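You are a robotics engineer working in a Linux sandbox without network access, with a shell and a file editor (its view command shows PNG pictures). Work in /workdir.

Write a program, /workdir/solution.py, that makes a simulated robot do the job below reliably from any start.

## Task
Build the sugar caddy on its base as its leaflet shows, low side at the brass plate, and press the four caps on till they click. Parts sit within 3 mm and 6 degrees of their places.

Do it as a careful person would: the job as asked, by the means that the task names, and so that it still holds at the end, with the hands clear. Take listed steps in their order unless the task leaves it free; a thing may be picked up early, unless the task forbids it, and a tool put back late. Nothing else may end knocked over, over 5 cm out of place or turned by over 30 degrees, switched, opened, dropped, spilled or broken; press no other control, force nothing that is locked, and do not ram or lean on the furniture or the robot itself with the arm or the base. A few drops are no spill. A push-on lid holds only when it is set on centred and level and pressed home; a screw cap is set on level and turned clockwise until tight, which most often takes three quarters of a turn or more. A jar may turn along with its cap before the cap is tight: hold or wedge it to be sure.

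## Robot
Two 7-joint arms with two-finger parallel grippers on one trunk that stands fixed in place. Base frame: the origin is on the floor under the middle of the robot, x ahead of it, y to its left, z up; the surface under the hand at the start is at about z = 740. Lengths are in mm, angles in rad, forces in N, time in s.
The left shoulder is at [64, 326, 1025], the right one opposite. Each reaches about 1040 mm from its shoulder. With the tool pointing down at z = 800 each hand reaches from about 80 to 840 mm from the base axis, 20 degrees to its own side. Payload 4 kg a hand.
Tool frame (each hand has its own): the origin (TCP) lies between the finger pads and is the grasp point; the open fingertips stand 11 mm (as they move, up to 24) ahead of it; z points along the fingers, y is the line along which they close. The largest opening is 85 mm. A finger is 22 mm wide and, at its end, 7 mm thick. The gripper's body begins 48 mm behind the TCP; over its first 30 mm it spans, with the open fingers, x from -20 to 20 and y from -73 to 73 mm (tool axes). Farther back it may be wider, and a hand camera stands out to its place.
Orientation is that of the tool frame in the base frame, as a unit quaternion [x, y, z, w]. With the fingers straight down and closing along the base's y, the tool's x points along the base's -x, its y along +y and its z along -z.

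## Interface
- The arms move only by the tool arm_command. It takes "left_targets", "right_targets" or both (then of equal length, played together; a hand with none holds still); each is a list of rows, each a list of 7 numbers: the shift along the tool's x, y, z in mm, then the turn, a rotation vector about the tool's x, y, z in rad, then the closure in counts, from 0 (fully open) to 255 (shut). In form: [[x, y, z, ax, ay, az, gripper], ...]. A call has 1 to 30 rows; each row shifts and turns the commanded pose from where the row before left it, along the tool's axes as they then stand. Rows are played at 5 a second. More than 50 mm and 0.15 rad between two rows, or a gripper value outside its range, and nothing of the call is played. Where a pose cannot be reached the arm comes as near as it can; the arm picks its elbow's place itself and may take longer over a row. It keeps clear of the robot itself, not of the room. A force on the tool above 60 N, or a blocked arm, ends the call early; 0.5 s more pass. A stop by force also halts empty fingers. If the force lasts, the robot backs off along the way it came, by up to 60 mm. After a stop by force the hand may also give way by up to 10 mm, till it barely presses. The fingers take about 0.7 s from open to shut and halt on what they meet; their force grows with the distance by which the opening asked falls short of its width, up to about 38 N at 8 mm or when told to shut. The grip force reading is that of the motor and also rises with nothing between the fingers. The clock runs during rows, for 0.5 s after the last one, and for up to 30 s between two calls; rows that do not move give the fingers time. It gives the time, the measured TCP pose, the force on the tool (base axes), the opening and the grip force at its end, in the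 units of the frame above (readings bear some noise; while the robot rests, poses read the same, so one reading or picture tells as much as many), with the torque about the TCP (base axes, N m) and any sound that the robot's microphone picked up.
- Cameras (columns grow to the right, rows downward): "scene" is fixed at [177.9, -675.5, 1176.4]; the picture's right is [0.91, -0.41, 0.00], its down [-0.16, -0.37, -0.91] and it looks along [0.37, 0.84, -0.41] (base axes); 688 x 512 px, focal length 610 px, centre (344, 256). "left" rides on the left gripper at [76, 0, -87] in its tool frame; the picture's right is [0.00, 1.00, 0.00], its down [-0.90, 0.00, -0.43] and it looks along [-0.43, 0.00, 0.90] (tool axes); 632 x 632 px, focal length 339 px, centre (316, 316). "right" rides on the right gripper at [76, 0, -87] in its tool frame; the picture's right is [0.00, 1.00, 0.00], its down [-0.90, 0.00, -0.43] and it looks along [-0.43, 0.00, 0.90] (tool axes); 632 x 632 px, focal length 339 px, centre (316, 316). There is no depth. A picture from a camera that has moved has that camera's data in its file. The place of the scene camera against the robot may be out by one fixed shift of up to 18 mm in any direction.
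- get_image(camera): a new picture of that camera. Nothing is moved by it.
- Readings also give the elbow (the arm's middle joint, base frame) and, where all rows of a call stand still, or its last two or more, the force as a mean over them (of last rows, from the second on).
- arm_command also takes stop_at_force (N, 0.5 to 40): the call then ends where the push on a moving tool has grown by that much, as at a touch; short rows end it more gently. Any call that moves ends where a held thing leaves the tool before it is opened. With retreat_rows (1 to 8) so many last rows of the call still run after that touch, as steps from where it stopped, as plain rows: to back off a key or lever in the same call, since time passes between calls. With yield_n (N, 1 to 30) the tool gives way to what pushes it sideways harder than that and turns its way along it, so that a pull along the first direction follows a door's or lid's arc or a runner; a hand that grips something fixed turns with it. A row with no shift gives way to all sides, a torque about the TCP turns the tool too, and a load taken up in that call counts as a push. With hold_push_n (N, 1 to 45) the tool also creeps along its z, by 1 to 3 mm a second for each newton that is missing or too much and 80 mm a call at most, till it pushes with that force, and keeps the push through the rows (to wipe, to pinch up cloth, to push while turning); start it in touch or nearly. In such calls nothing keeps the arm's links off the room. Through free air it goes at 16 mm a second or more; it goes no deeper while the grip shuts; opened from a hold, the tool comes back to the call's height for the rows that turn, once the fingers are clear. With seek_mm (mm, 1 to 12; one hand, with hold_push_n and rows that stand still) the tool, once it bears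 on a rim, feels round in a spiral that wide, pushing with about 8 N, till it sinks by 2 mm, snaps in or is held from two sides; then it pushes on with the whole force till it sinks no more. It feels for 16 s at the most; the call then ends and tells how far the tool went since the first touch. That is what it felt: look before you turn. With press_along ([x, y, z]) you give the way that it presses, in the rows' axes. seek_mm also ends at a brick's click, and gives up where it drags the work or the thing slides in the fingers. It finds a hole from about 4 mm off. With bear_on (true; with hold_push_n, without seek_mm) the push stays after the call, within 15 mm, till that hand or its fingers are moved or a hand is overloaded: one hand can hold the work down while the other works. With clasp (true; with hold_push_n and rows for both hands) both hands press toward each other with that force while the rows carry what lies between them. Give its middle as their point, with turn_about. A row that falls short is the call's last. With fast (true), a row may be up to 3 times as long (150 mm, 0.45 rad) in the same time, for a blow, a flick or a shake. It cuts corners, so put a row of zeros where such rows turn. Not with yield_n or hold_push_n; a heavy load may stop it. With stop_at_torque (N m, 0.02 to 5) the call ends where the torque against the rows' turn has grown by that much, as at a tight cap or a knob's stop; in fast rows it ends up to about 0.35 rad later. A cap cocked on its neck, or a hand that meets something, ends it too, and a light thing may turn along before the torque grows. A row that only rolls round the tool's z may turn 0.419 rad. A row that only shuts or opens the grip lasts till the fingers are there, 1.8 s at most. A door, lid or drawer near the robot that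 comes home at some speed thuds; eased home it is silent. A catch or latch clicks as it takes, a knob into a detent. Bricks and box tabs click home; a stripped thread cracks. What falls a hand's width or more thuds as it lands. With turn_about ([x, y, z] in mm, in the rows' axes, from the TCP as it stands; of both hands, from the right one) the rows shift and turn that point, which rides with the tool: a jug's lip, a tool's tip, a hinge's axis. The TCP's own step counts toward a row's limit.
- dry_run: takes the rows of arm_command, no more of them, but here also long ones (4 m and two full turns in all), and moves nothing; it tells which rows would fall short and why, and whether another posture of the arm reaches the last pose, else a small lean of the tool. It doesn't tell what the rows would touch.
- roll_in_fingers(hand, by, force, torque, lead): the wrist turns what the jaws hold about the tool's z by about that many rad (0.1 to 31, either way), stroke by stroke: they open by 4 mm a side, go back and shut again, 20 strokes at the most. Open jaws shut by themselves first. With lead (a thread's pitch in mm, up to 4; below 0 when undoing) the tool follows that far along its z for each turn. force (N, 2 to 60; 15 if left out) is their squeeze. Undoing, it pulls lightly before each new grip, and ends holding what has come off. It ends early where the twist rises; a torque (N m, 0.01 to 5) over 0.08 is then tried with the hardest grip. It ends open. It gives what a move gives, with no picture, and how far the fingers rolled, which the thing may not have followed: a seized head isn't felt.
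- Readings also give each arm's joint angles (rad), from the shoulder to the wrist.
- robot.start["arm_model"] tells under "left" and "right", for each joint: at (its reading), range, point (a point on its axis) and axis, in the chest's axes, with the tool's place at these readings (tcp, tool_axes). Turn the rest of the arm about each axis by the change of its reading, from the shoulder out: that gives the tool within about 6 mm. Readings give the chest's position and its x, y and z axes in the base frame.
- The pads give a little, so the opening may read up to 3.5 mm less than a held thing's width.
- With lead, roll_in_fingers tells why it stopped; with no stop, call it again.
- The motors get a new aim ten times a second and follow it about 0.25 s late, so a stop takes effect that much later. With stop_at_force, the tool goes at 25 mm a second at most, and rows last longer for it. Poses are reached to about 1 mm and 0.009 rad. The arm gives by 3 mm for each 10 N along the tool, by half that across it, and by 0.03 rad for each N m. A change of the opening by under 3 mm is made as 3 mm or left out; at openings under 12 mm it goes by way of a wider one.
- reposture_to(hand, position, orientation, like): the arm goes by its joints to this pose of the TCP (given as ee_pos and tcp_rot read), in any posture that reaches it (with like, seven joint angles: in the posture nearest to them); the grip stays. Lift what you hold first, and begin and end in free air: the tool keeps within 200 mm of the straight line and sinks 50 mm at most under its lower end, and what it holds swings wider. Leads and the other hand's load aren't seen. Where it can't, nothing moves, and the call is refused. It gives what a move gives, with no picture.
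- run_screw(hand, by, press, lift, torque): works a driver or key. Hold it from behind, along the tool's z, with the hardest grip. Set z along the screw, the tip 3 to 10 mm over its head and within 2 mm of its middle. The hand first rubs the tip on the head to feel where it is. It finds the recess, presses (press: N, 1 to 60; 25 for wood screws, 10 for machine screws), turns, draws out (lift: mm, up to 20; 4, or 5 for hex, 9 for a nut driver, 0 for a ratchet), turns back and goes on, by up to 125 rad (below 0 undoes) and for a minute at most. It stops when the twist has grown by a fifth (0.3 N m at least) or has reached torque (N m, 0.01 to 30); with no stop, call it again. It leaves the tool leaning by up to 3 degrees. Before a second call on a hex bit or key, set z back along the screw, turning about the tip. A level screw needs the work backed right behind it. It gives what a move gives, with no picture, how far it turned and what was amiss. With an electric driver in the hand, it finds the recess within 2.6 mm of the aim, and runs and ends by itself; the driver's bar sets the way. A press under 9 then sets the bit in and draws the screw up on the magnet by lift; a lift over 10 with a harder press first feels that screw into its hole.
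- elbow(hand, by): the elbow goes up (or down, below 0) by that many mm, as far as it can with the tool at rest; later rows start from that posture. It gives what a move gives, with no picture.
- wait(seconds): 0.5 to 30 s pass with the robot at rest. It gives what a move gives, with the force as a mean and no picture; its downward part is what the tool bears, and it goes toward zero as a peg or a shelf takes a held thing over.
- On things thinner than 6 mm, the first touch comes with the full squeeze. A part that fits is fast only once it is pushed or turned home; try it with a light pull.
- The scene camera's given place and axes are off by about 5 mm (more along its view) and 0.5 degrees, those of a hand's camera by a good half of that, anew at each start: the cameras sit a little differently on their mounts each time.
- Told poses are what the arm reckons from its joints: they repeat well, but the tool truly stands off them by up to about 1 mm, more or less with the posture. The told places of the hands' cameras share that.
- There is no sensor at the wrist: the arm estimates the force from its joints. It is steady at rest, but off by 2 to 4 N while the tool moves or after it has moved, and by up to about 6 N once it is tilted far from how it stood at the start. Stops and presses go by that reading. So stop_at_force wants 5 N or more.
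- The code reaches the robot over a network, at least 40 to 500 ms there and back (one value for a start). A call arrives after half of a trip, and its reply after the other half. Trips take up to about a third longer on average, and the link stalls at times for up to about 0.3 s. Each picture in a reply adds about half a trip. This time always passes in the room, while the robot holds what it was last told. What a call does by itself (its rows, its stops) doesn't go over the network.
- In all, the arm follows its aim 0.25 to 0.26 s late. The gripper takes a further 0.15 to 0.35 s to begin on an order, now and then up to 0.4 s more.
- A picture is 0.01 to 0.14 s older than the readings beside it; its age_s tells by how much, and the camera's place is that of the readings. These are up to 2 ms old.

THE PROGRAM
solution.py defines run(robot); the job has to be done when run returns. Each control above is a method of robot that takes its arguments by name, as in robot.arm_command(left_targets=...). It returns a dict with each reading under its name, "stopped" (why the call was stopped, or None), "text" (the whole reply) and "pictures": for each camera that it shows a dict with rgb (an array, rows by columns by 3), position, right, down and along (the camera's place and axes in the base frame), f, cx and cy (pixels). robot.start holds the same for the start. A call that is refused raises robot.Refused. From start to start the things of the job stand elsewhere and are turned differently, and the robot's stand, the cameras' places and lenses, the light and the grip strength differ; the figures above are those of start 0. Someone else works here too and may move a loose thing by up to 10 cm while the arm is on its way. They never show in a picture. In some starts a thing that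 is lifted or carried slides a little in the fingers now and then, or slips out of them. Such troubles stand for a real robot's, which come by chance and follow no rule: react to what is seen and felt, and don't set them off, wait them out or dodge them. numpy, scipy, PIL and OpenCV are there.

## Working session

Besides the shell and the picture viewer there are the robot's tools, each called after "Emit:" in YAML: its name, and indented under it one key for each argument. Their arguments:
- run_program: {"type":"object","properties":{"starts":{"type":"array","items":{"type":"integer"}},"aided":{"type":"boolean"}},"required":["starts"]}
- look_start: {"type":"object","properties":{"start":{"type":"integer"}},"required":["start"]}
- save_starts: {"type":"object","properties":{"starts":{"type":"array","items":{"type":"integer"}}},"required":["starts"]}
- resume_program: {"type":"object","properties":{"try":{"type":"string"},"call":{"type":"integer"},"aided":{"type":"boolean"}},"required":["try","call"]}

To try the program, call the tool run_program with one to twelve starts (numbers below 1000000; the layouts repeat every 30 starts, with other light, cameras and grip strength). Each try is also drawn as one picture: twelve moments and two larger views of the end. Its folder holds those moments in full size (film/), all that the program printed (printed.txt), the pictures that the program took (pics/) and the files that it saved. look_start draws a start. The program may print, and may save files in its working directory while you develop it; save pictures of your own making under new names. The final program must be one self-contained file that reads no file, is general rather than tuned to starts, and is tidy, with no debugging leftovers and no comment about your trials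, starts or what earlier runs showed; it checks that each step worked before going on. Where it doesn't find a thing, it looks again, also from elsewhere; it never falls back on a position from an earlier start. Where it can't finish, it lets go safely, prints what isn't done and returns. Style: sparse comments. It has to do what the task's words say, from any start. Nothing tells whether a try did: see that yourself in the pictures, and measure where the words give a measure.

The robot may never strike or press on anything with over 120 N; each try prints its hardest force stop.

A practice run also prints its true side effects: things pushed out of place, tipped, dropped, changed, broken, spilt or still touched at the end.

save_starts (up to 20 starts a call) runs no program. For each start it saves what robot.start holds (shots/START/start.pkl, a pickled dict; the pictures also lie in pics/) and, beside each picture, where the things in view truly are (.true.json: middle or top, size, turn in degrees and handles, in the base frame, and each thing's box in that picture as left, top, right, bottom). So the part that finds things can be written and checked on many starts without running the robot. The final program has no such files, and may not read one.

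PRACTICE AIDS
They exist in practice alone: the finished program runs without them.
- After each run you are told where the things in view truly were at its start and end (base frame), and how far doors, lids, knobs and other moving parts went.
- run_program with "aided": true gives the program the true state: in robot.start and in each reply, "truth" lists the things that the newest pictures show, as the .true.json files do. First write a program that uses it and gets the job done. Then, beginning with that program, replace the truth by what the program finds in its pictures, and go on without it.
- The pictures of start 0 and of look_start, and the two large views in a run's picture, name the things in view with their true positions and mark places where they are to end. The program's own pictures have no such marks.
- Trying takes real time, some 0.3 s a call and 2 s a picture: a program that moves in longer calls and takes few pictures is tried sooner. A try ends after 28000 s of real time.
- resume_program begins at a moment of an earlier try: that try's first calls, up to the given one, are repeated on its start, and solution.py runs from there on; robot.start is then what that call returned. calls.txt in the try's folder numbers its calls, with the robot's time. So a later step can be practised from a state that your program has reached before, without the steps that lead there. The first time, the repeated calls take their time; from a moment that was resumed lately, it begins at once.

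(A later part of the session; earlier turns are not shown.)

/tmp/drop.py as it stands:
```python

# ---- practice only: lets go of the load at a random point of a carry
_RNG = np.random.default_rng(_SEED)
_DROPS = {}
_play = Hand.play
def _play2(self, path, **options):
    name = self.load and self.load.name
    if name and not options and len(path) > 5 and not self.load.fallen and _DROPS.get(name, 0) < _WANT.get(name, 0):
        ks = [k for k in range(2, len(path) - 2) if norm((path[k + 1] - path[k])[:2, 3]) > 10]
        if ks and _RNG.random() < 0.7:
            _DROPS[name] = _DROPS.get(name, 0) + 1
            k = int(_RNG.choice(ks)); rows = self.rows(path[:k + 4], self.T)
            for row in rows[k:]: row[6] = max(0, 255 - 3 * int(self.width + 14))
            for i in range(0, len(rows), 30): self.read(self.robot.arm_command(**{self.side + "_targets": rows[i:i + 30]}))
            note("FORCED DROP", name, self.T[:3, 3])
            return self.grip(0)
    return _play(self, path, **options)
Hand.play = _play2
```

View /workdir/view/a.png

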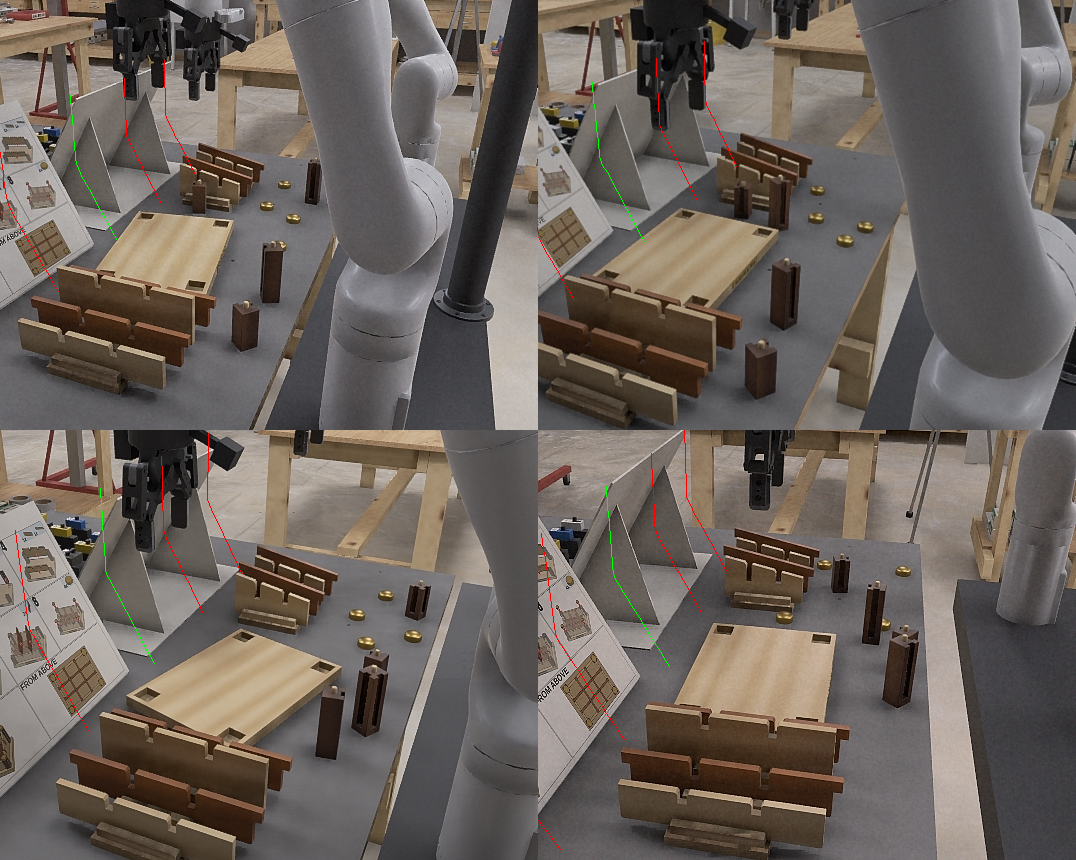

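```bash
cd /workdir; ls; wc -l src/*; cat tools/build.sh; cat tools/brief.sh; cat tools/droptest.sh; cat tools/ed.py
```

```text
__pycache__
pics
runs
shots
solution.py
src
start0
tools
view
    66 src/10_head.py
   124 src/20_shapes.py
   100 src/30_kit.py
   183 src/40_view.py
   211 src/50_hand.py
   185 src/60_find.py
   193 src/65_fallen.py
   299 src/70_plan.py
   820 src/80_job.py
     9 src/90_main.py
    53 src/dev_extra.py
  2243 total
#!/bin/bash
cd /workdir
if [ "$1" = final ]; then cat src/[0-9]*.py | grep -v '# DEV$' > solution.py; else cat src/[0-9]*.py > solution.py; [ -f src/dev_extra.py ] && cat src/dev_extra.py >> solution.py; fi
python3 -m py_compile solution.py && wc -l solution.py
#!/bin/bash
# usage: brief.sh RUN [N]
for d in /workdir/runs/$1_start*; do echo "=========== $(basename $d)"; grep "=====\|SETBACK\|FORCED\|aside\|fallen\|set down\|reposture\|gone\|moved\|cpu\|thud\|taken\|felt" $d/log.txt | cut -c1-130 | head -${2:-60}; echo "dry failures: $(grep -c ' dry ' $d/log.txt)"; done
#!/bin/bash
# usage: droptest.sh WANT STOP
cd /workdir; tools/build.sh; echo "_SEED=int(time.time()*1000)%100000; _WANT=$1" >> solution.py; cat /tmp/drop.py >> solution.py
cat >> solution.py <<EOT
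def _adv(self, _a=Job.advance):
    if sum(b.checked for b in self.built) >= $2: return False
    return _a(self)
Job.advance = _adv
EOT
def sub(p, pairs):
    p='/workdir/src/'+p; s=open(p).read()
    for a,b in pairs:
        assert s.count(a)==1,(p,a,s.count(a)); s=s.replace(a,b)
    open(p,'w').write(s)
def cut(p,a,b,new):
    p='/workdir/src/'+p; s=open(p).read(); i=s.index(a); j=s.index(b,i) if b else len(s); open(p,'w').write(s[:i]+new+s[j:])
```

```bash
cd /workdir; cat src/10_head.py src/20_shapes.py src/30_kit.py
```

```text
"""Builds the sugar caddy. Lengths in mm, angles in rad, poses as 4x4 matrices in the base frame."""
import contextlib
import functools
import itertools

import cv2
import numpy as np
from scipy import ndimage
from scipy.optimize import least_squares
from scipy.spatial import cKDTree
from scipy.spatial.transform import Rotation

PI = np.pi


# ---------------------------------------------------------------- poses

def pose(p=(0, 0, 0), rot=(0, 0, 0)):
    T = np.eye(4)
    T[:3, :3] = Rotation.from_rotvec(np.array(rot, float)).as_matrix()
    T[:3, 3] = p
    return T


def shift(x=0.0, y=0.0, z=0.0, yaw=0.0):
    return pose((x, y, z), (0, 0, yaw))


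def twist(v):
    return pose(v[:3], v[3:])


def untwist(T):
    return np.r_[T[:3, 3], Rotation.from_matrix(T[:3, :3]).as_rotvec()]


def inv(T):
    out = np.eye(4)
    out[:3, :3] = T[:3, :3].T
    out[:3, 3] = -T[:3, :3].T @ T[:3, 3]
    return out


def apply(T, X):
    return np.asarray(X, float) @ T[:3, :3].T + T[:3, 3]


def yaw_of(T):
    return np.arctan2(T[1, 0], T[0, 0])


def levelled(T, z):
    return shift(T[0, 3], T[1, 3], z, yaw_of(T))


def wrap(a):
    return (a + PI) % (2 * PI) - PI


def norm(v):
    return np.linalg.norm(v, axis=-1)


def cross2(a, b):
    return a[..., 0] * b[..., 1] - a[..., 1] * b[..., 0]


# ---------------------------------------------------------------- shapes

class Shape:
    """A union of prisms (rings, low, high) along one axis, with sample points on its creases."""

    def __init__(self, prisms, axis=2, step=2.0, plain=()):
        self.order = [0, 1, 2] if axis == 2 else [0, 2, 1] if axis == 1 else [1, 2, 0]
        self.prisms = []
        edges = []
        for k, (rings, lo, hi) in enumerate(list(prisms) + list(plain)):
            a = np.vstack(rings).astype(float)
            b = np.vstack([np.roll(r, -1, axis=0) for r in rings]).astype(float)
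            self.prisms.append((a, b, lo, hi))
            if k < len(prisms):
                for p, q in zip(a, b):
                    edges += [((*p, lo), (*q, lo)), ((*p, hi), (*q, hi)), ((*p, lo), (*p, hi))]
        back = np.argsort(self.order)
        self.corners = np.vstack([np.c_[a, np.full(len(a), h)] for a, _, lo, hi in self.prisms
                                  for h in (lo, hi)])[:, back]
        self.low, self.high = self.corners.min(0), self.corners.max(0)
        self.points = self.dirs = self.out = np.zeros((0, 3))
        self.convex = np.zeros(0, bool)
        if edges:
            self.sample(np.array(edges)[..., back], step)

    def sample(self, edges, step):
        points, dirs = [], []
        for p, q in edges:
            length = norm(q - p)
            if length > 3.5:
                n = max(1, int((length - 2.4) / step + 0.5))
                s = 1.2 + (np.arange(n) + 0.5) * (length - 2.4) / n
                points.append(p + s[:, None] * (q - p) / length)
                dirs.append(np.tile((q - p) / length, (n, 1)))
        points, dirs = np.vstack(points), np.vstack(dirs)
        u = np.cross(dirs, (0.31, 0.53, 0.79))
        u /= norm(u)[:, None]
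        a = np.arange(24)[:, None, None] * PI / 12
        around = np.cos(a) * u + np.sin(a) * np.cross(dirs, u)
        solid = self.contains((points + 0.2 * around).reshape(-1, 3)).reshape(24, -1)
        share = solid.mean(0)
        keep = (abs(share - 0.5) > 0.1) & (share < 0.95)
        out = -(around * solid[..., None]).sum(0)[keep]
        self.points, self.dirs = points[keep], dirs[keep]
        self.out, self.convex = out / norm(out)[:, None], share[keep] < 0.5

    @staticmethod
    def in_rings(a, b, p):
        x, y = p[:, :1], p[:, 1:2]
        spans = (a[:, 1] > y) != (b[:, 1] > y)
        at = a[:, 0] + (y - a[:, 1]) * (b[:, 0] - a[:, 0]) / (b[:, 1] - a[:, 1] + 1e-12)
        return (spans & (x < at)).sum(1) % 2 == 1

    def contains(self, X):
        X = X[:, self.order]
        inside = np.zeros(len(X), bool)
        for a, b, lo, hi in self.prisms:
            inside |= (X[:, 2] > lo) & (X[:, 2] < hi) & self.in_rings(a, b, X)
        return inside

    def distance(self, X):
        """How far each point lies outside the shape."""
        X, least = X[:, self.order], np.inf
        for a, b, lo, hi in self.prisms:
            w, e = X[:, None, :2] - a, b - a
            flat = norm(w - ((w * e).sum(-1) / (e * e).sum(-1)).clip(0, 1)[..., None] * e).min(1)
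            along = np.maximum(np.maximum(lo - X[:, 2], X[:, 2] - hi), 0)
            least = np.minimum(least, np.hypot(flat * ~self.in_rings(a, b, X), along))
        return least

    def hides(self, eye, X):
        """Which lines of sight from eye to X pass through the shape."""
        d = X - eye + 1e-9
        t = (np.array([self.low, self.high])[:, None] - eye) / d
        near = np.flatnonzero(np.maximum(t.min(0).max(1), 0) < np.minimum(t.max(0).min(1), 1))
        eye, d = eye[self.order], d[near][:, self.order]
        hit = np.zeros(len(X), bool)
        for a, b, lo, hi in self.prisms if len(near) else ():
            t = np.sort((np.array([lo, hi]) - eye[2]) / d[:, 2:], axis=1).clip(0, 1)
            p, r = eye[:2] + t[:, :1] * d[:, :2], (t[:, 1:] - t[:, :1]) * d[:, :2]
            w, e = a - p[:, None], b - a
            den = cross2(r[:, None], e) + 1e-12
            s, u = cross2(w, e) / den, cross2(w, r[:, None]) / den
            cuts = ((s >= 0) & (s <= 1) & (u >= 0) & (u <= 1)).any(1)
            hit[near] |= (t[:, 1] > t[:, 0]) & (cuts | self.in_rings(a, b, p))
        return hit

    def outline(self, eye):
        """Sample points, their directions and their outward directions."""
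        return self.points - self.out * self.convex[:, None] * ROUNDING, self.dirs, self.out


class Turned(Shape):
    """A convex solid of revolution, given as (radius, height) pairs; its only edge is its silhouette."""

    def __init__(self, profile):
        radius, height = np.max(profile, axis=0)
        super().__init__([], plain=[([circle(radius - 1.5, 16)], 1, height - 2)])
        self.corners = np.vstack([np.c_[circle(r, 120), np.full(120, z)] for r, z in profile])
        self.low, self.high = self.corners.min(0), self.corners.max(0)

    def distance(self, X):
        return np.hypot(np.maximum(norm(X[:, :2]) - self.high[0], 0),
                        np.maximum(abs(X[:, 2] - self.high[2] / 2) - self.high[2] / 2, 0))

    def outline(self, eye):
        ahead = (self.low + self.high) / 2 - eye
        ahead /= norm(ahead)
        u = np.cross(ahead, (0.79, 0.53, 0.31))
        across = np.array([u, np.cross(ahead, u)]) / norm(u)
        rays, out = self.corners - eye, circle(1, 60) @ across
        outermost = (rays @ out.T / (rays @ ahead)[:, None]).argmax(0)
        return self.corners[outermost], np.cross(ahead, out), out


def box(x0, x1, y0, y1):
    return np.array([(x0, y0), (x1, y0), (x1, y1), (x0, y1)], float)


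def circle(r, n=12):
    a = np.arange(n) * 2 * PI / n
    return r * np.c_[np.cos(a), np.sin(a)]


# ---------------------------------------------------------------- the kit

TABLE, ROUNDING = 740.0, 0.15
HALF_X, HALF_Y = 118.0, 78.0
SOCKET, SOCKET_DEPTH, BASE_THICK = 29.2, 12.0, 20.0
NOTCH_X, NOTCH_Y, SLOT, THICK = 39.3, 26.0, 10.2, 9.0
RACK_FLOOR, RACK_PITCH = TABLE + 12, 48.0


def base_shape():
    rim, h = box(-140, 140, -100, 100), SOCKET / 2
    holes = [box(x - h, x + h, y - h, y + h) for x in (-HALF_X, HALF_X) for y in (-HALF_Y, HALF_Y)]
    return Shape([([rim], -BASE_THICK, -SOCKET_DEPTH), ([rim] + holes, -SOCKET_DEPTH, 0)], step=3.0)


def rack_shape():
    ribs = [box(-50, 50, y - 5.6, y + 5.6) for k in range(4) for y in (RACK_PITCH * k - 11.1, RACK_PITCH * k + 11.1)]
    return Shape([([box(-55, 55, -22, 166)], -12, 0), (ribs, 0, 10)], step=6.0)


def post_shape(height):
    g = SLOT / 2
    grooved = [(-14, -14), (14, -14), (14, -g), (9, -g), (9, g), (14, g), (14, 14),
               (g, 14), (g, 9), (-g, 9), (-g, 14), (-14, 14)]
    return Shape([([box(-14, 14, -14, 14)], 0, SOCKET_DEPTH), ([np.array(grooved)], SOCKET_DEPTH, height)],
                 step=1.5, plain=[([circle(4.6)], height, height + 8.5)])


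def top_line(half, height, slope, notches, floor):
    """A board's top edge from +x to -x, with chamfered notches."""
    g, c = SLOT / 2, 1.5
    line = [(half, height + slope * half)]
    for x in notches:
        line += [(x + g + c, height + slope * (x + g + c)), (x + g, height + slope * (x + g) - c), (x + g, floor),
                 (x - g, floor), (x - g, height + slope * (x - g) - c), (x - g - c, height + slope * (x - g - c))]
    return line + [(-half, height - slope * half)]


def foot_line(half, slots=(), depth=0.0):
    """A board's lower edge from -x to +x, with chamfered corners and slots."""
    g, c = SLOT / 2, 2.0
    line = [(-half, c), (c - half, 0)]
    for x in slots:
        line += [(x - g - c, 0), (x - g, c), (x - g, depth), (x + g, depth), (x + g, c), (x + g + c, 0)]
    return line + [(half - c, 0), (half, c)]


def board(outline):
    return Shape([([np.array(outline, float)], -THICK / 2, THICK / 2)], axis=1)


SLOPE = 32 / (2 * HALF_Y)
SHAPES = {
    "base": base_shape(),
    "rack": rack_shape(),
    "short post": post_shape(64.0),
    "tall post": post_shape(96.0),
    "cap": Turned([(14, 0), (14.7, 1), (14.7, 9), (13.5, 12), (10, 14)]),
    "front board": board(foot_line(108.5) + top_line(108.5, 46, 0, (NOTCH_X, -NOTCH_X), 32)),
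    "back board": board(foot_line(108.5) + top_line(108.5, 78, 0, (NOTCH_X, -NOTCH_X), 64)),
    "end board": board(foot_line(68.5) + top_line(68.5, 62, SLOPE, (NOTCH_Y, -NOTCH_Y), 36)),
    "long divider": board([(-122.5, 36), (-112.5, 36)] + foot_line(112.5) + [(112.5, 36), (122.5, 36)]
                          + top_line(122.5, 50, 0, (NOTCH_X, -NOTCH_X), 25)),
    "sloped divider": board([(-82.5, 32), (-72.5, 32)] + foot_line(72.5, (-NOTCH_Y, NOTCH_Y), 25)
                            + [(72.5, 61), (82.5, 61)] + top_line(82.5, 62, SLOPE, (), 0)),
}
RACKS = (("long divider", "back board", "long divider", "front board"),
         ("sloped divider", "end board", "sloped divider", "end board"))


def width_of(name):
    return 30.0 if name == "cap" else 28.0 if "post" in name else THICK


def top_of(name, x=0.0):
    """The height of a part's top, dowel aside, at x along it."""
    if name in ("end board", "sloped divider"):
        return 62 + SLOPE * x
    return {"short post": 64.0, "tall post": 96.0}.get(name, SHAPES[name].high[2])


def corners(z_front, z_back, sides):
    """Poses at the base's corners, turned so that a post's grooves face its neighbours."""
    yaws = {(-1, -1): 0, (1, -1): PI / 2, (1, 1): PI, (-1, 1): -PI / 2}
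    return [shift(x * HALF_X, y * HALF_Y, z_back if y > 0 else z_front, yaw)
            for (x, y), yaw in yaws.items() if y in sides]


# The leaflet's steps: a part, its places on the base (the plate is at -y), and the height at which it enters.
STEPS = (
    ("short post", corners(-SOCKET_DEPTH, -SOCKET_DEPTH, [-1]), SOCKET_DEPTH),
    ("tall post", corners(-SOCKET_DEPTH, -SOCKET_DEPTH, [1]), SOCKET_DEPTH),
    ("front board", [shift(y=-HALF_Y)], 52),
    ("back board", [shift(y=HALF_Y)], 84),
    ("end board", [shift(x=x, yaw=PI / 2) for x in (-HALF_X, HALF_X)], 84),
    ("long divider", [shift(y=y) for y in (-NOTCH_Y, NOTCH_Y)], 70),
    ("sloped divider", [shift(x=x, yaw=PI / 2) for x in (-NOTCH_X, NOTCH_X)], 78),
    ("cap", corners(52, 84, [-1, 1]), 8),
)
```

```bash
cd /workdir; cat src/40_view.py src/50_hand.py
```

```text
# ---------------------------------------------------------------- pictures and edge fitting

class Body:
    def __init__(self, name, shape, T=None):
        self.name, self.shape, self.T = name, shape, T
        self.place = None
        self.checked = self.clicked = self.for_tall_post = self.fallen = False


def gaps(X, bodies, limit):
    """Each point's distance from the nearest of the bodies, up to the limit."""
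    least = np.full(len(X), float(limit))
    for body in bodies:
        q = apply(inv(body.T), X)
        near = np.flatnonzero(((q > body.shape.low - limit) & (q < body.shape.high + limit)).all(1))
        if len(near):
            least[near] = np.minimum(least[near], body.shape.distance(q[near]))
    return least


class View:
    """One picture with its camera pose; `blocked` marks the pixels that the gripper covers."""

    def __init__(self, picture, T, blocked=None):
        self.T, self.f = T, picture["f"]
        self.centre = np.array([picture["cx"], picture["cy"]]) - 0.5
        self.rgb = picture["rgb"]
        self.smooth = cv2.GaussianBlur(self.rgb.astype(np.float32), (0, 0), 0.7)
        self.size = np.array(self.rgb.shape[1::-1])
        self.blocked = np.zeros(self.rgb.shape[:2], bool) if blocked is None else blocked
        self.masks = None

    def project(self, X):
        q = apply(inv(self.T), X)
        return q[..., :2] / np.maximum(q[..., 2:], 1e-3) * self.f + self.centre

    def on_plane(self, uv, z):
        ray = np.concatenate([(uv - self.centre) / self.f, np.ones_like(uv[..., :1])], -1) @ self.T[:3, :3].T
        return self.T[:3, 3] + ray * (z - self.T[2, 3]) / ray[..., 2:]

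    def shows(self, uv, margin=3):
        ok = ((uv > margin) & (uv < self.size - 1 - margin)).all(-1)
        i = np.where(ok[..., None], uv, 0).round().astype(int)
        return ok & ~self.blocked[i[..., 1], i[..., 0]]

    def read(self, uv, image=None):
        image = self.smooth if image is None else image
        flat = np.clip(uv, -10, 2000).reshape(-1, 2).astype(np.float32)
        n = len(flat)
        grid = np.concatenate([flat, np.zeros((-n % 512 + 512, 2), np.float32)]).reshape(-1, 512, 2)
        out = cv2.remap(image, grid, None, cv2.INTER_LINEAR, borderMode=cv2.BORDER_REPLICATE)
        return out.reshape(-1, *image.shape[2:])[:n].reshape(uv.shape[:-1] + image.shape[2:])

    def clear(self, X, scene):
        """Which points are in the picture and not hidden by a body of the scene."""
        ok = self.shows(self.project(X))
        for body in scene:
            back, i = inv(body.T), np.flatnonzero(ok)
            ok[i] = ~body.shape.hides(apply(back, self.T[:3, 3]), apply(back, X[i]))
        return ok

    def edges(self, bodies, scene):
        """The visible edge samples of the bodies: points, pixels, image normals."""
        found = []
        for body in bodies:
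            X, d, out = body.shape.outline(apply(inv(body.T), self.T[:3, 3]))
            R = body.T[:3, :3]
            found.append((apply(body.T, X), d @ R.T, out @ R.T))
        X, d, out = (np.vstack(v) for v in zip(*found))
        ok = self.clear(X + 0.45 * out, list(bodies) + [b for b in scene if b not in bodies])
        X, d = X[ok], d[ok]
        uv = self.project(X)
        along = self.project(X + 0.5 * d) - uv
        ok = norm(along) > 0.15 * self.f * 0.5 / norm(X - self.T[:3, 3])
        along = along[ok] / norm(along[ok])[:, None]
        return X[ok], uv[ok], along[:, ::-1] * (-1, 1)

    def profiles(self, uv, normal, reach):
        """Edge strength along each normal, every half pixel, and the brightness there."""
        s = np.arange(-2 * reach - 1, 2 * reach + 2) * 0.5
        along = normal[:, ::-1] * (1, -1)
        line = uv[:, None] + s[:, None] * normal[:, None]
        colour = sum(self.read(line + k * along[:, None]) for k in (-1.5, 0, 1.5)) / 3
        slope = norm(colour[:, 2:] - colour[:, :-2])
        return slope * self.shows(line[:, 1:-1], 1), colour[:, 1:-1].mean(-1)

    def jacobian(self, X, normal, pivot):
        """Pixels along the normal for each unit of twist in the pivot's frame."""
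        q = apply(inv(self.T), X)
        g = np.c_[normal, -(normal * q[:, :2]).sum(1) / q[:, 2]] * (self.f / q[:, 2:])
        g = g @ self.T[:3, :3].T @ pivot[:3, :3]
        return np.c_[g, np.cross(apply(inv(pivot), X), g)]


class Fit:
    def __init__(self, move, support, count, info):
        self.move, self.support, self.count, self.info = move, support, count, info


def edge_weight(slope, light):
    c = slope / (light + 25)
    return c * c / (c * c + 0.035 ** 2)


def move_bodies(bodies, M):
    for body in bodies:
        body.T = twist(untwist(M @ body.T))


def search_edges(views, bodies, scene, pivot, sigma):
    """The twist within about 2.5 sigma that lays the most edge samples on picture edges."""
    rows, reach = [], 24
    for view in views:
        X, uv, normal = view.edges(bodies, scene)
        pick = slice(None, None, 1 + len(X) * len(views) // 500)
        slope, light = view.profiles(uv[pick], normal[pick], reach)
        ridge = slope >= ndimage.maximum_filter1d(slope, 3, axis=1)
        rows.append((view.jacobian(X[pick], normal[pick], pivot), edge_weight(slope, light) * ridge))
    J, score = (np.vstack(v) for v in zip(*rows))
    if len(J) < 8:
        return np.zeros(6)
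    rng, index = np.random.default_rng(0), np.arange(len(J))
    best, spread = np.zeros((1, 6)), np.array(sigma, float)
    widest = np.sqrt(((J * spread) ** 2).sum(1).mean())
    for level in range(6):
        blur = max(0.8, 0.3 * widest * 0.55 ** level)
        k = np.arange(-int(6 * blur), int(6 * blur) + 1) * 0.5
        soft = ndimage.grey_dilation(np.log(score + 1e-3), structure=-0.5 * (k[None] / blur) ** 2, mode="nearest")
        soft = np.exp(soft)
        trial = np.repeat(best, 2400 // len(best), 0)
        trial = np.vstack([best, trial + rng.normal(size=trial.shape) * spread])
        at = (2 * (trial @ J.T + reach)).round().clip(0, 4 * reach).astype(int)
        value = soft[index, at].mean(1) - 0.004 * ((trial / sigma) ** 2).sum(1)
        best = trial[np.argsort(-value)[:40 if level < 3 else 8]]
        spread = spread * 0.45
    return best[0]


def fit_edges(views, bodies, scene, pivot, sigma, search=True):
    """Moves the bodies as one onto the pictures' edges; sigma is the prior in the pivot's axes."""
    sigma = np.array(sigma, float)
    total = search_edges(views, bodies, scene, pivot, sigma) if search else np.zeros(6)
    move_bodies(bodies, pivot @ twist(total) @ inv(pivot))
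    support, count, info = 0.0, 0, np.zeros((6, 6))
    for widths in ((2.0, 1.5, 1.2), (1.2, 1.0, 0.8), (0.8, 0.7, 0.7)):
        rows = []
        for view in views:
            X, uv, normal = view.edges(bodies, scene)
            slope, light = view.profiles(uv, normal, 5)
            a, b, c = slope[:, :-2], slope[:, 1:-1], slope[:, 2:]
            at = np.arange(-9, 10) * 0.5 + 0.25 * (c - a) / np.maximum(2 * b - a - c, 1e-6)
            weight = edge_weight(b, light[:, 1:-1]) * ((b > a) & (b >= c) & (a > 0) & (c > 0))
            rows.append((view.jacobian(X, normal, pivot @ twist(total)), at.clip(-9, 9), weight,
                         uncrowded(uv, normal)))
        J, at, weight, alone = (np.concatenate(v) for v in zip(*rows))
        if len(J) < 8:
            break
        step, index = np.zeros(6), np.arange(len(J))
        for width in widths * 2:
            miss = at - (J @ step)[:, None]
            vote = weight / (1 + (miss / width) ** 2) ** 2
            k = vote.argmax(1)
            w = vote[index, k] * alone
            info = J.T @ (J * w[:, None])
            step = np.linalg.solve(info + np.diag(sigma ** -2), J.T @ (w * at[index, k]) - total / sigma ** 2)
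        near = (weight * (abs(miss) < 1.3)).max(1)
        support, count = float((near * alone).sum() / alone.sum()), len(J)
        before, total = twist(total), untwist(twist(total) @ twist(step))
        move_bodies(bodies, pivot @ twist(total) @ inv(before) @ inv(pivot))
    return Fit(total, support, count, info)


def uncrowded(uv, normal):
    """A low weight for samples with another edge of the model running close beside them."""
    weight = np.ones(len(uv))
    if len(uv) > 1:
        i, j = cKDTree(uv).query_pairs(4.5, output_type="ndarray").T
        gap = abs(((uv[i] - uv[j]) * normal[i]).sum(1))
        close = (gap > 0.4) & (gap < 3.2) & (abs((normal[i] * normal[j]).sum(1)) > 0.8)
        weight[i[close]] = weight[j[close]] = 0.1
    return weight


# ---------------------------------------------------------------- the hands

DOWN = pose(rot=(0, PI, 0))
MOUNT = pose((76.2, 0, -86.7), (0, -np.arcsin(0.43), 0)) @ shift(yaw=PI / 2)
WRIST, UPPER_ARM, FOREARM = 309.0, 421.0, 314.0
PILLARS = np.array([(-80, 0), (60, 330), (60, -330)])


class Setback(Exception):
    """A step that did not work out."""


class Rethink(Setback):
    """A plan that has to be changed, though nothing has moved."""


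def tool_pose(p, heading, tilt=0.0):
    """Fingers down, the camera looking along the heading; tilt raises the camera's side."""
    return shift(*p, heading) @ pose(rot=(0, tilt, 0)) @ DOWN


def heading_of(T):
    return np.arctan2(-T[0, 1], T[1, 1])


def tilt_of(T):
    return -np.arcsin((shift(yaw=-heading_of(T)) @ T)[0, 2])


def camera_over(p, heading, tilt):
    """The tool pose that puts the camera at p."""
    T = tool_pose((0, 0, 0), heading, tilt)
    return shift(*(np.array(p) - apply(T, MOUNT[:3, 3]))) @ T


def tip_reach(opening):
    """How far the fingertips stand ahead of the TCP."""
    return np.interp(opening, (0, 18, 30, 42, 55, 70, 85), (24, 23.8, 23.0, 21.7, 19.5, 16, 11))


def tips_on(p, heading, tilt):
    """The pose of shut fingers that bear on the point p."""
    return tool_pose(p, heading, tilt) @ shift(x=np.clip(70 * tilt, -9.5, 9.5), z=-tip_reach(0))


def gripper_blocks(opening):
    """Convex blocks, as corner points in the tool frame, that cover the fingers and the palm."""
    y, z = opening / 2, tip_reach(opening)
    knuckle = np.interp(opening, (0, 18, 50, 85), (-64, -70, -81, -93))
    outer = np.interp(opening, (0, 18, 50, 85), (63, 67, 73, 73))
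    sides = [(11, [(y, z), (y + 7, z), (y + 13, z - 7), (y + 14, z - 40), (y, z - 40)]),
             (14, [(y + 14, z - 40), (y + 33, z - 45), (outer, knuckle), (outer - 20, knuckle - 8), (y, z - 50)]),
             (19.5, [(y + 1, z - 38), (y + 13, z - 38), (26, -85), (2, -85)])]
    blocks = [np.array([(x, s * a, b) for x in (-half, half) for a, b in ring])
              for half, ring in sides for s in (-1, 1)]
    return blocks + [np.array(list(itertools.product((-20, 20), (-24, 24), (-48, -90))), float)]


def between(A, B, turn=None, step=45.0, swing=0.14):
    """Poses from A (left out) to B, turning about the vertical by `turn` or else the short way."""
    if turn is None:
        turn = wrap(heading_of(B) - heading_of(A))
    rest = untwist(inv(shift(yaw=turn) @ A) @ B)[3:]
    travel = B[:3, 3] - A[:3, 3]
    n = int(max(1, np.ceil(norm(travel) / step), np.ceil((abs(turn) + norm(rest)) / swing)))
    out = []
    for k in np.arange(1, n + 1) / n:
        T = shift(yaw=turn * k) @ A @ pose(rot=rest * k)
        T[:3, 3] = A[:3, 3] + travel * k
        out.append(T)
    return out


def at_height(T, z):
    return shift(z=z - T[2, 3]) @ T


class Hand:
    def __init__(self, robot, side):
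        self.robot, self.side = robot, side
        self.sign = 1 if side == "left" else -1
        chest = np.array(robot.start["chest position"])
        self.shoulder = chest + robot.start["arm_model"][side]["point"][1]
        self.lens = np.eye(4)
        self.closure = 0
        self.load, self.width, self.hold, self.first_hold = None, 0.0, np.eye(4), np.eye(4)
        self.bias = np.zeros(3)
        self.heard = ""
        self.read(robot.start)

    def read(self, reply):
        turn = Rotation.from_quat(reply[self.side + "_tcp_rot"]).as_rotvec()
        self.T = pose(reply[self.side + "_ee_pos"] + self.bias, turn)
        self.opening = reply[self.side + "_opening"]
        self.force = np.array(reply[self.side + "_force"])
        self.joints = reply[self.side + "_joint angles"]
        self.elbow = np.array(reply[self.side + "_elbow"])
        self.heard += str(reply.get("heard") or "")
        if self.load:
            self.load.T = self.T @ self.hold
        return reply

    def rows(self, path, start):
        steps = [untwist(inv(A) @ B) for A, B in zip([start] + path[:-1], path)]
        return [[*map(float, step), self.closure] for step in steps]

    def play(self, path, **options):
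        """Plays a list of tool poses, taken as steps from the present reading."""
        rows = self.rows(path, self.T)
        for i in range(0, len(rows), 30):
            reply = self.read(self.robot.arm_command(**{self.side + "_targets": rows[i:i + 30]}, **options))
            if reply["stopped"]:
                break
        return reply

    def line(self, T, step=45.0, **options):
        return self.play(between(self.T, T, step=step), **options)

    def trim(self, point, move):
        """A small shift and turn about a point, in base axes.

        The arm skips steps under 1 mm or 0.009 rad, so it swings out and back along the axes concerned."""
        T = pose(point + move[:3], move[3:]) @ shift(*-point) @ self.T
        step = np.sign(move) * (2.4, 2.4, 0, 0, 0, 0.02)
        self.play([pose(T[:3, 3] - k * step[:3], -k * step[3:]) @ shift(*-T[:3, 3]) @ T for k in (2, 1, 0)])

    def grip(self, opening):
        """Drives the fingers to an opening; 0 shuts them with the full force."""
        self.closure = int(round(np.clip(255 - 3 * opening, 0, 255)))
        return self.play([self.T] * 2)

    def hears(self, *words):
        return any(word in self.heard for word in words)

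    def feels(self, width):
        return -4 < self.opening - width < 1 + 0.06 * width

    def take(self, part, hold, width):
        self.load, self.width, self.hold, self.first_hold = part, width, hold, hold
        part.T = self.T @ hold

    def posture(self, T):
        """With the elbow up: the wrist's distance, its bend and roll, and the forearm's bearing."""
        to_wrist = apply(T, (0, 0, -WRIST)) - self.shoulder
        d = norm(to_wrist)
        ahead = to_wrist / d
        up = np.array([0, 0, 1]) - ahead[2] * ahead
        a = np.arccos(np.clip((d * d + UPPER_ARM ** 2 - FOREARM ** 2) / (2 * d * UPPER_ARM), -1, 1))
        forearm = to_wrist - UPPER_ARM * (np.cos(a) * ahead + np.sin(a) * up / norm(up))
        f = forearm @ T[:3, :3] / norm(forearm)
        return d, np.arccos(f[2]), -self.sign * np.arctan2(f[1], f[0]), np.arctan2(to_wrist[1], to_wrist[0])

    def strain(self, T):
        """0 for an easy pose, about 1 for a doubtful one, 10 and more out of reach."""
        d, bend, roll, _ = self.posture(T)
        near = norm(T[:2, 3] - np.linspace(0, WRIST, 4)[:, None, None] * T[:2, 2] - PILLARS).min()
        excess = ((d - 660) / 50, (330 - d) / 50, (bend - 1.75) / 0.2, (abs(roll) - 2.4) / 0.6, (190 - near) / 40)
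        return sum(max(0, v) ** 2 for v in excess) + 10 * (d > 728)

    def turns_to(self, T, start, roll, bearing):
        """The turns about the vertical that lead to T, the one that suits the wrist first."""
        _, _, new_roll, new_bearing = self.posture(T)
        wanted = -self.sign * (new_roll - roll) + wrap(new_bearing - bearing)
        short = wrap(heading_of(T) - heading_of(start))
        return sorted((short, short - np.copysign(2 * PI, short)), key=lambda turn: abs(turn - wanted))

    def turns(self, T):
        forearm = apply(self.T, (0, 0, -WRIST)) - self.elbow
        return self.turns_to(T, self.T, self.joints[6], np.arctan2(forearm[1], forearm[0]))

    def reaches(self, path):
        """Asks the robot whether it could follow the path from where it is."""
        path = path[::-1][::len(path) // 30 + 1][::-1]
        try:
            return "every row is in reach" in self.robot.dry_run(
                **{self.side + "_targets": self.rows(path, self.T)})["text"]
        except self.robot.Refused:
            return False

    def reposture(self, T):
        """Goes to T by the joints, with the elbow upright if that can be done."""
        goal = dict(position=T[:3, 3].tolist(), orientation=Rotation.from_matrix(T[:3, :3]).as_quat().tolist())
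        for like in (dict(like=[-0.6 * self.sign, 0.2, 0, 1.6, 0, 1.3, 0]), {}):
            with contextlib.suppress(self.robot.Refused):
                return self.read(self.robot.reposture_to(hand=self.side, **goal, **like))
        raise Setback(f"the {self.side} arm finds no way aside")

    def look(self):
        picture = self.robot.get_image(camera=self.side)["pictures"][self.side]
        view = self.view(picture)
        self.bias += view.tool[:3, 3] - self.T[:3, 3]
        self.T = view.tool
        if self.load:
            self.load.T = self.T @ self.hold
        return view

    def view(self, picture):
        axes = np.array([picture["right"], picture["down"], picture["along"]]).T
        told = pose(picture["position"], Rotation.from_matrix(axes).as_rotvec())
        view = View(picture, told @ self.lens)
        view.told, view.tool, view.hand = told, told @ inv(MOUNT), self
        mask = np.zeros(view.blocked.shape, np.uint8)
        for block in gripper_blocks(self.opening):
            block = block.copy()
            block[:, 2] = np.maximum(block[:, 2], -85)
            uv = view.project(apply(view.tool, block))
            cv2.fillConvexPoly(mask, cv2.convexHull(uv.round().astype(np.int32)), 1)
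        view.blocked = cv2.dilate(mask, np.ones((7, 7), np.uint8)) > 0
        return view
```

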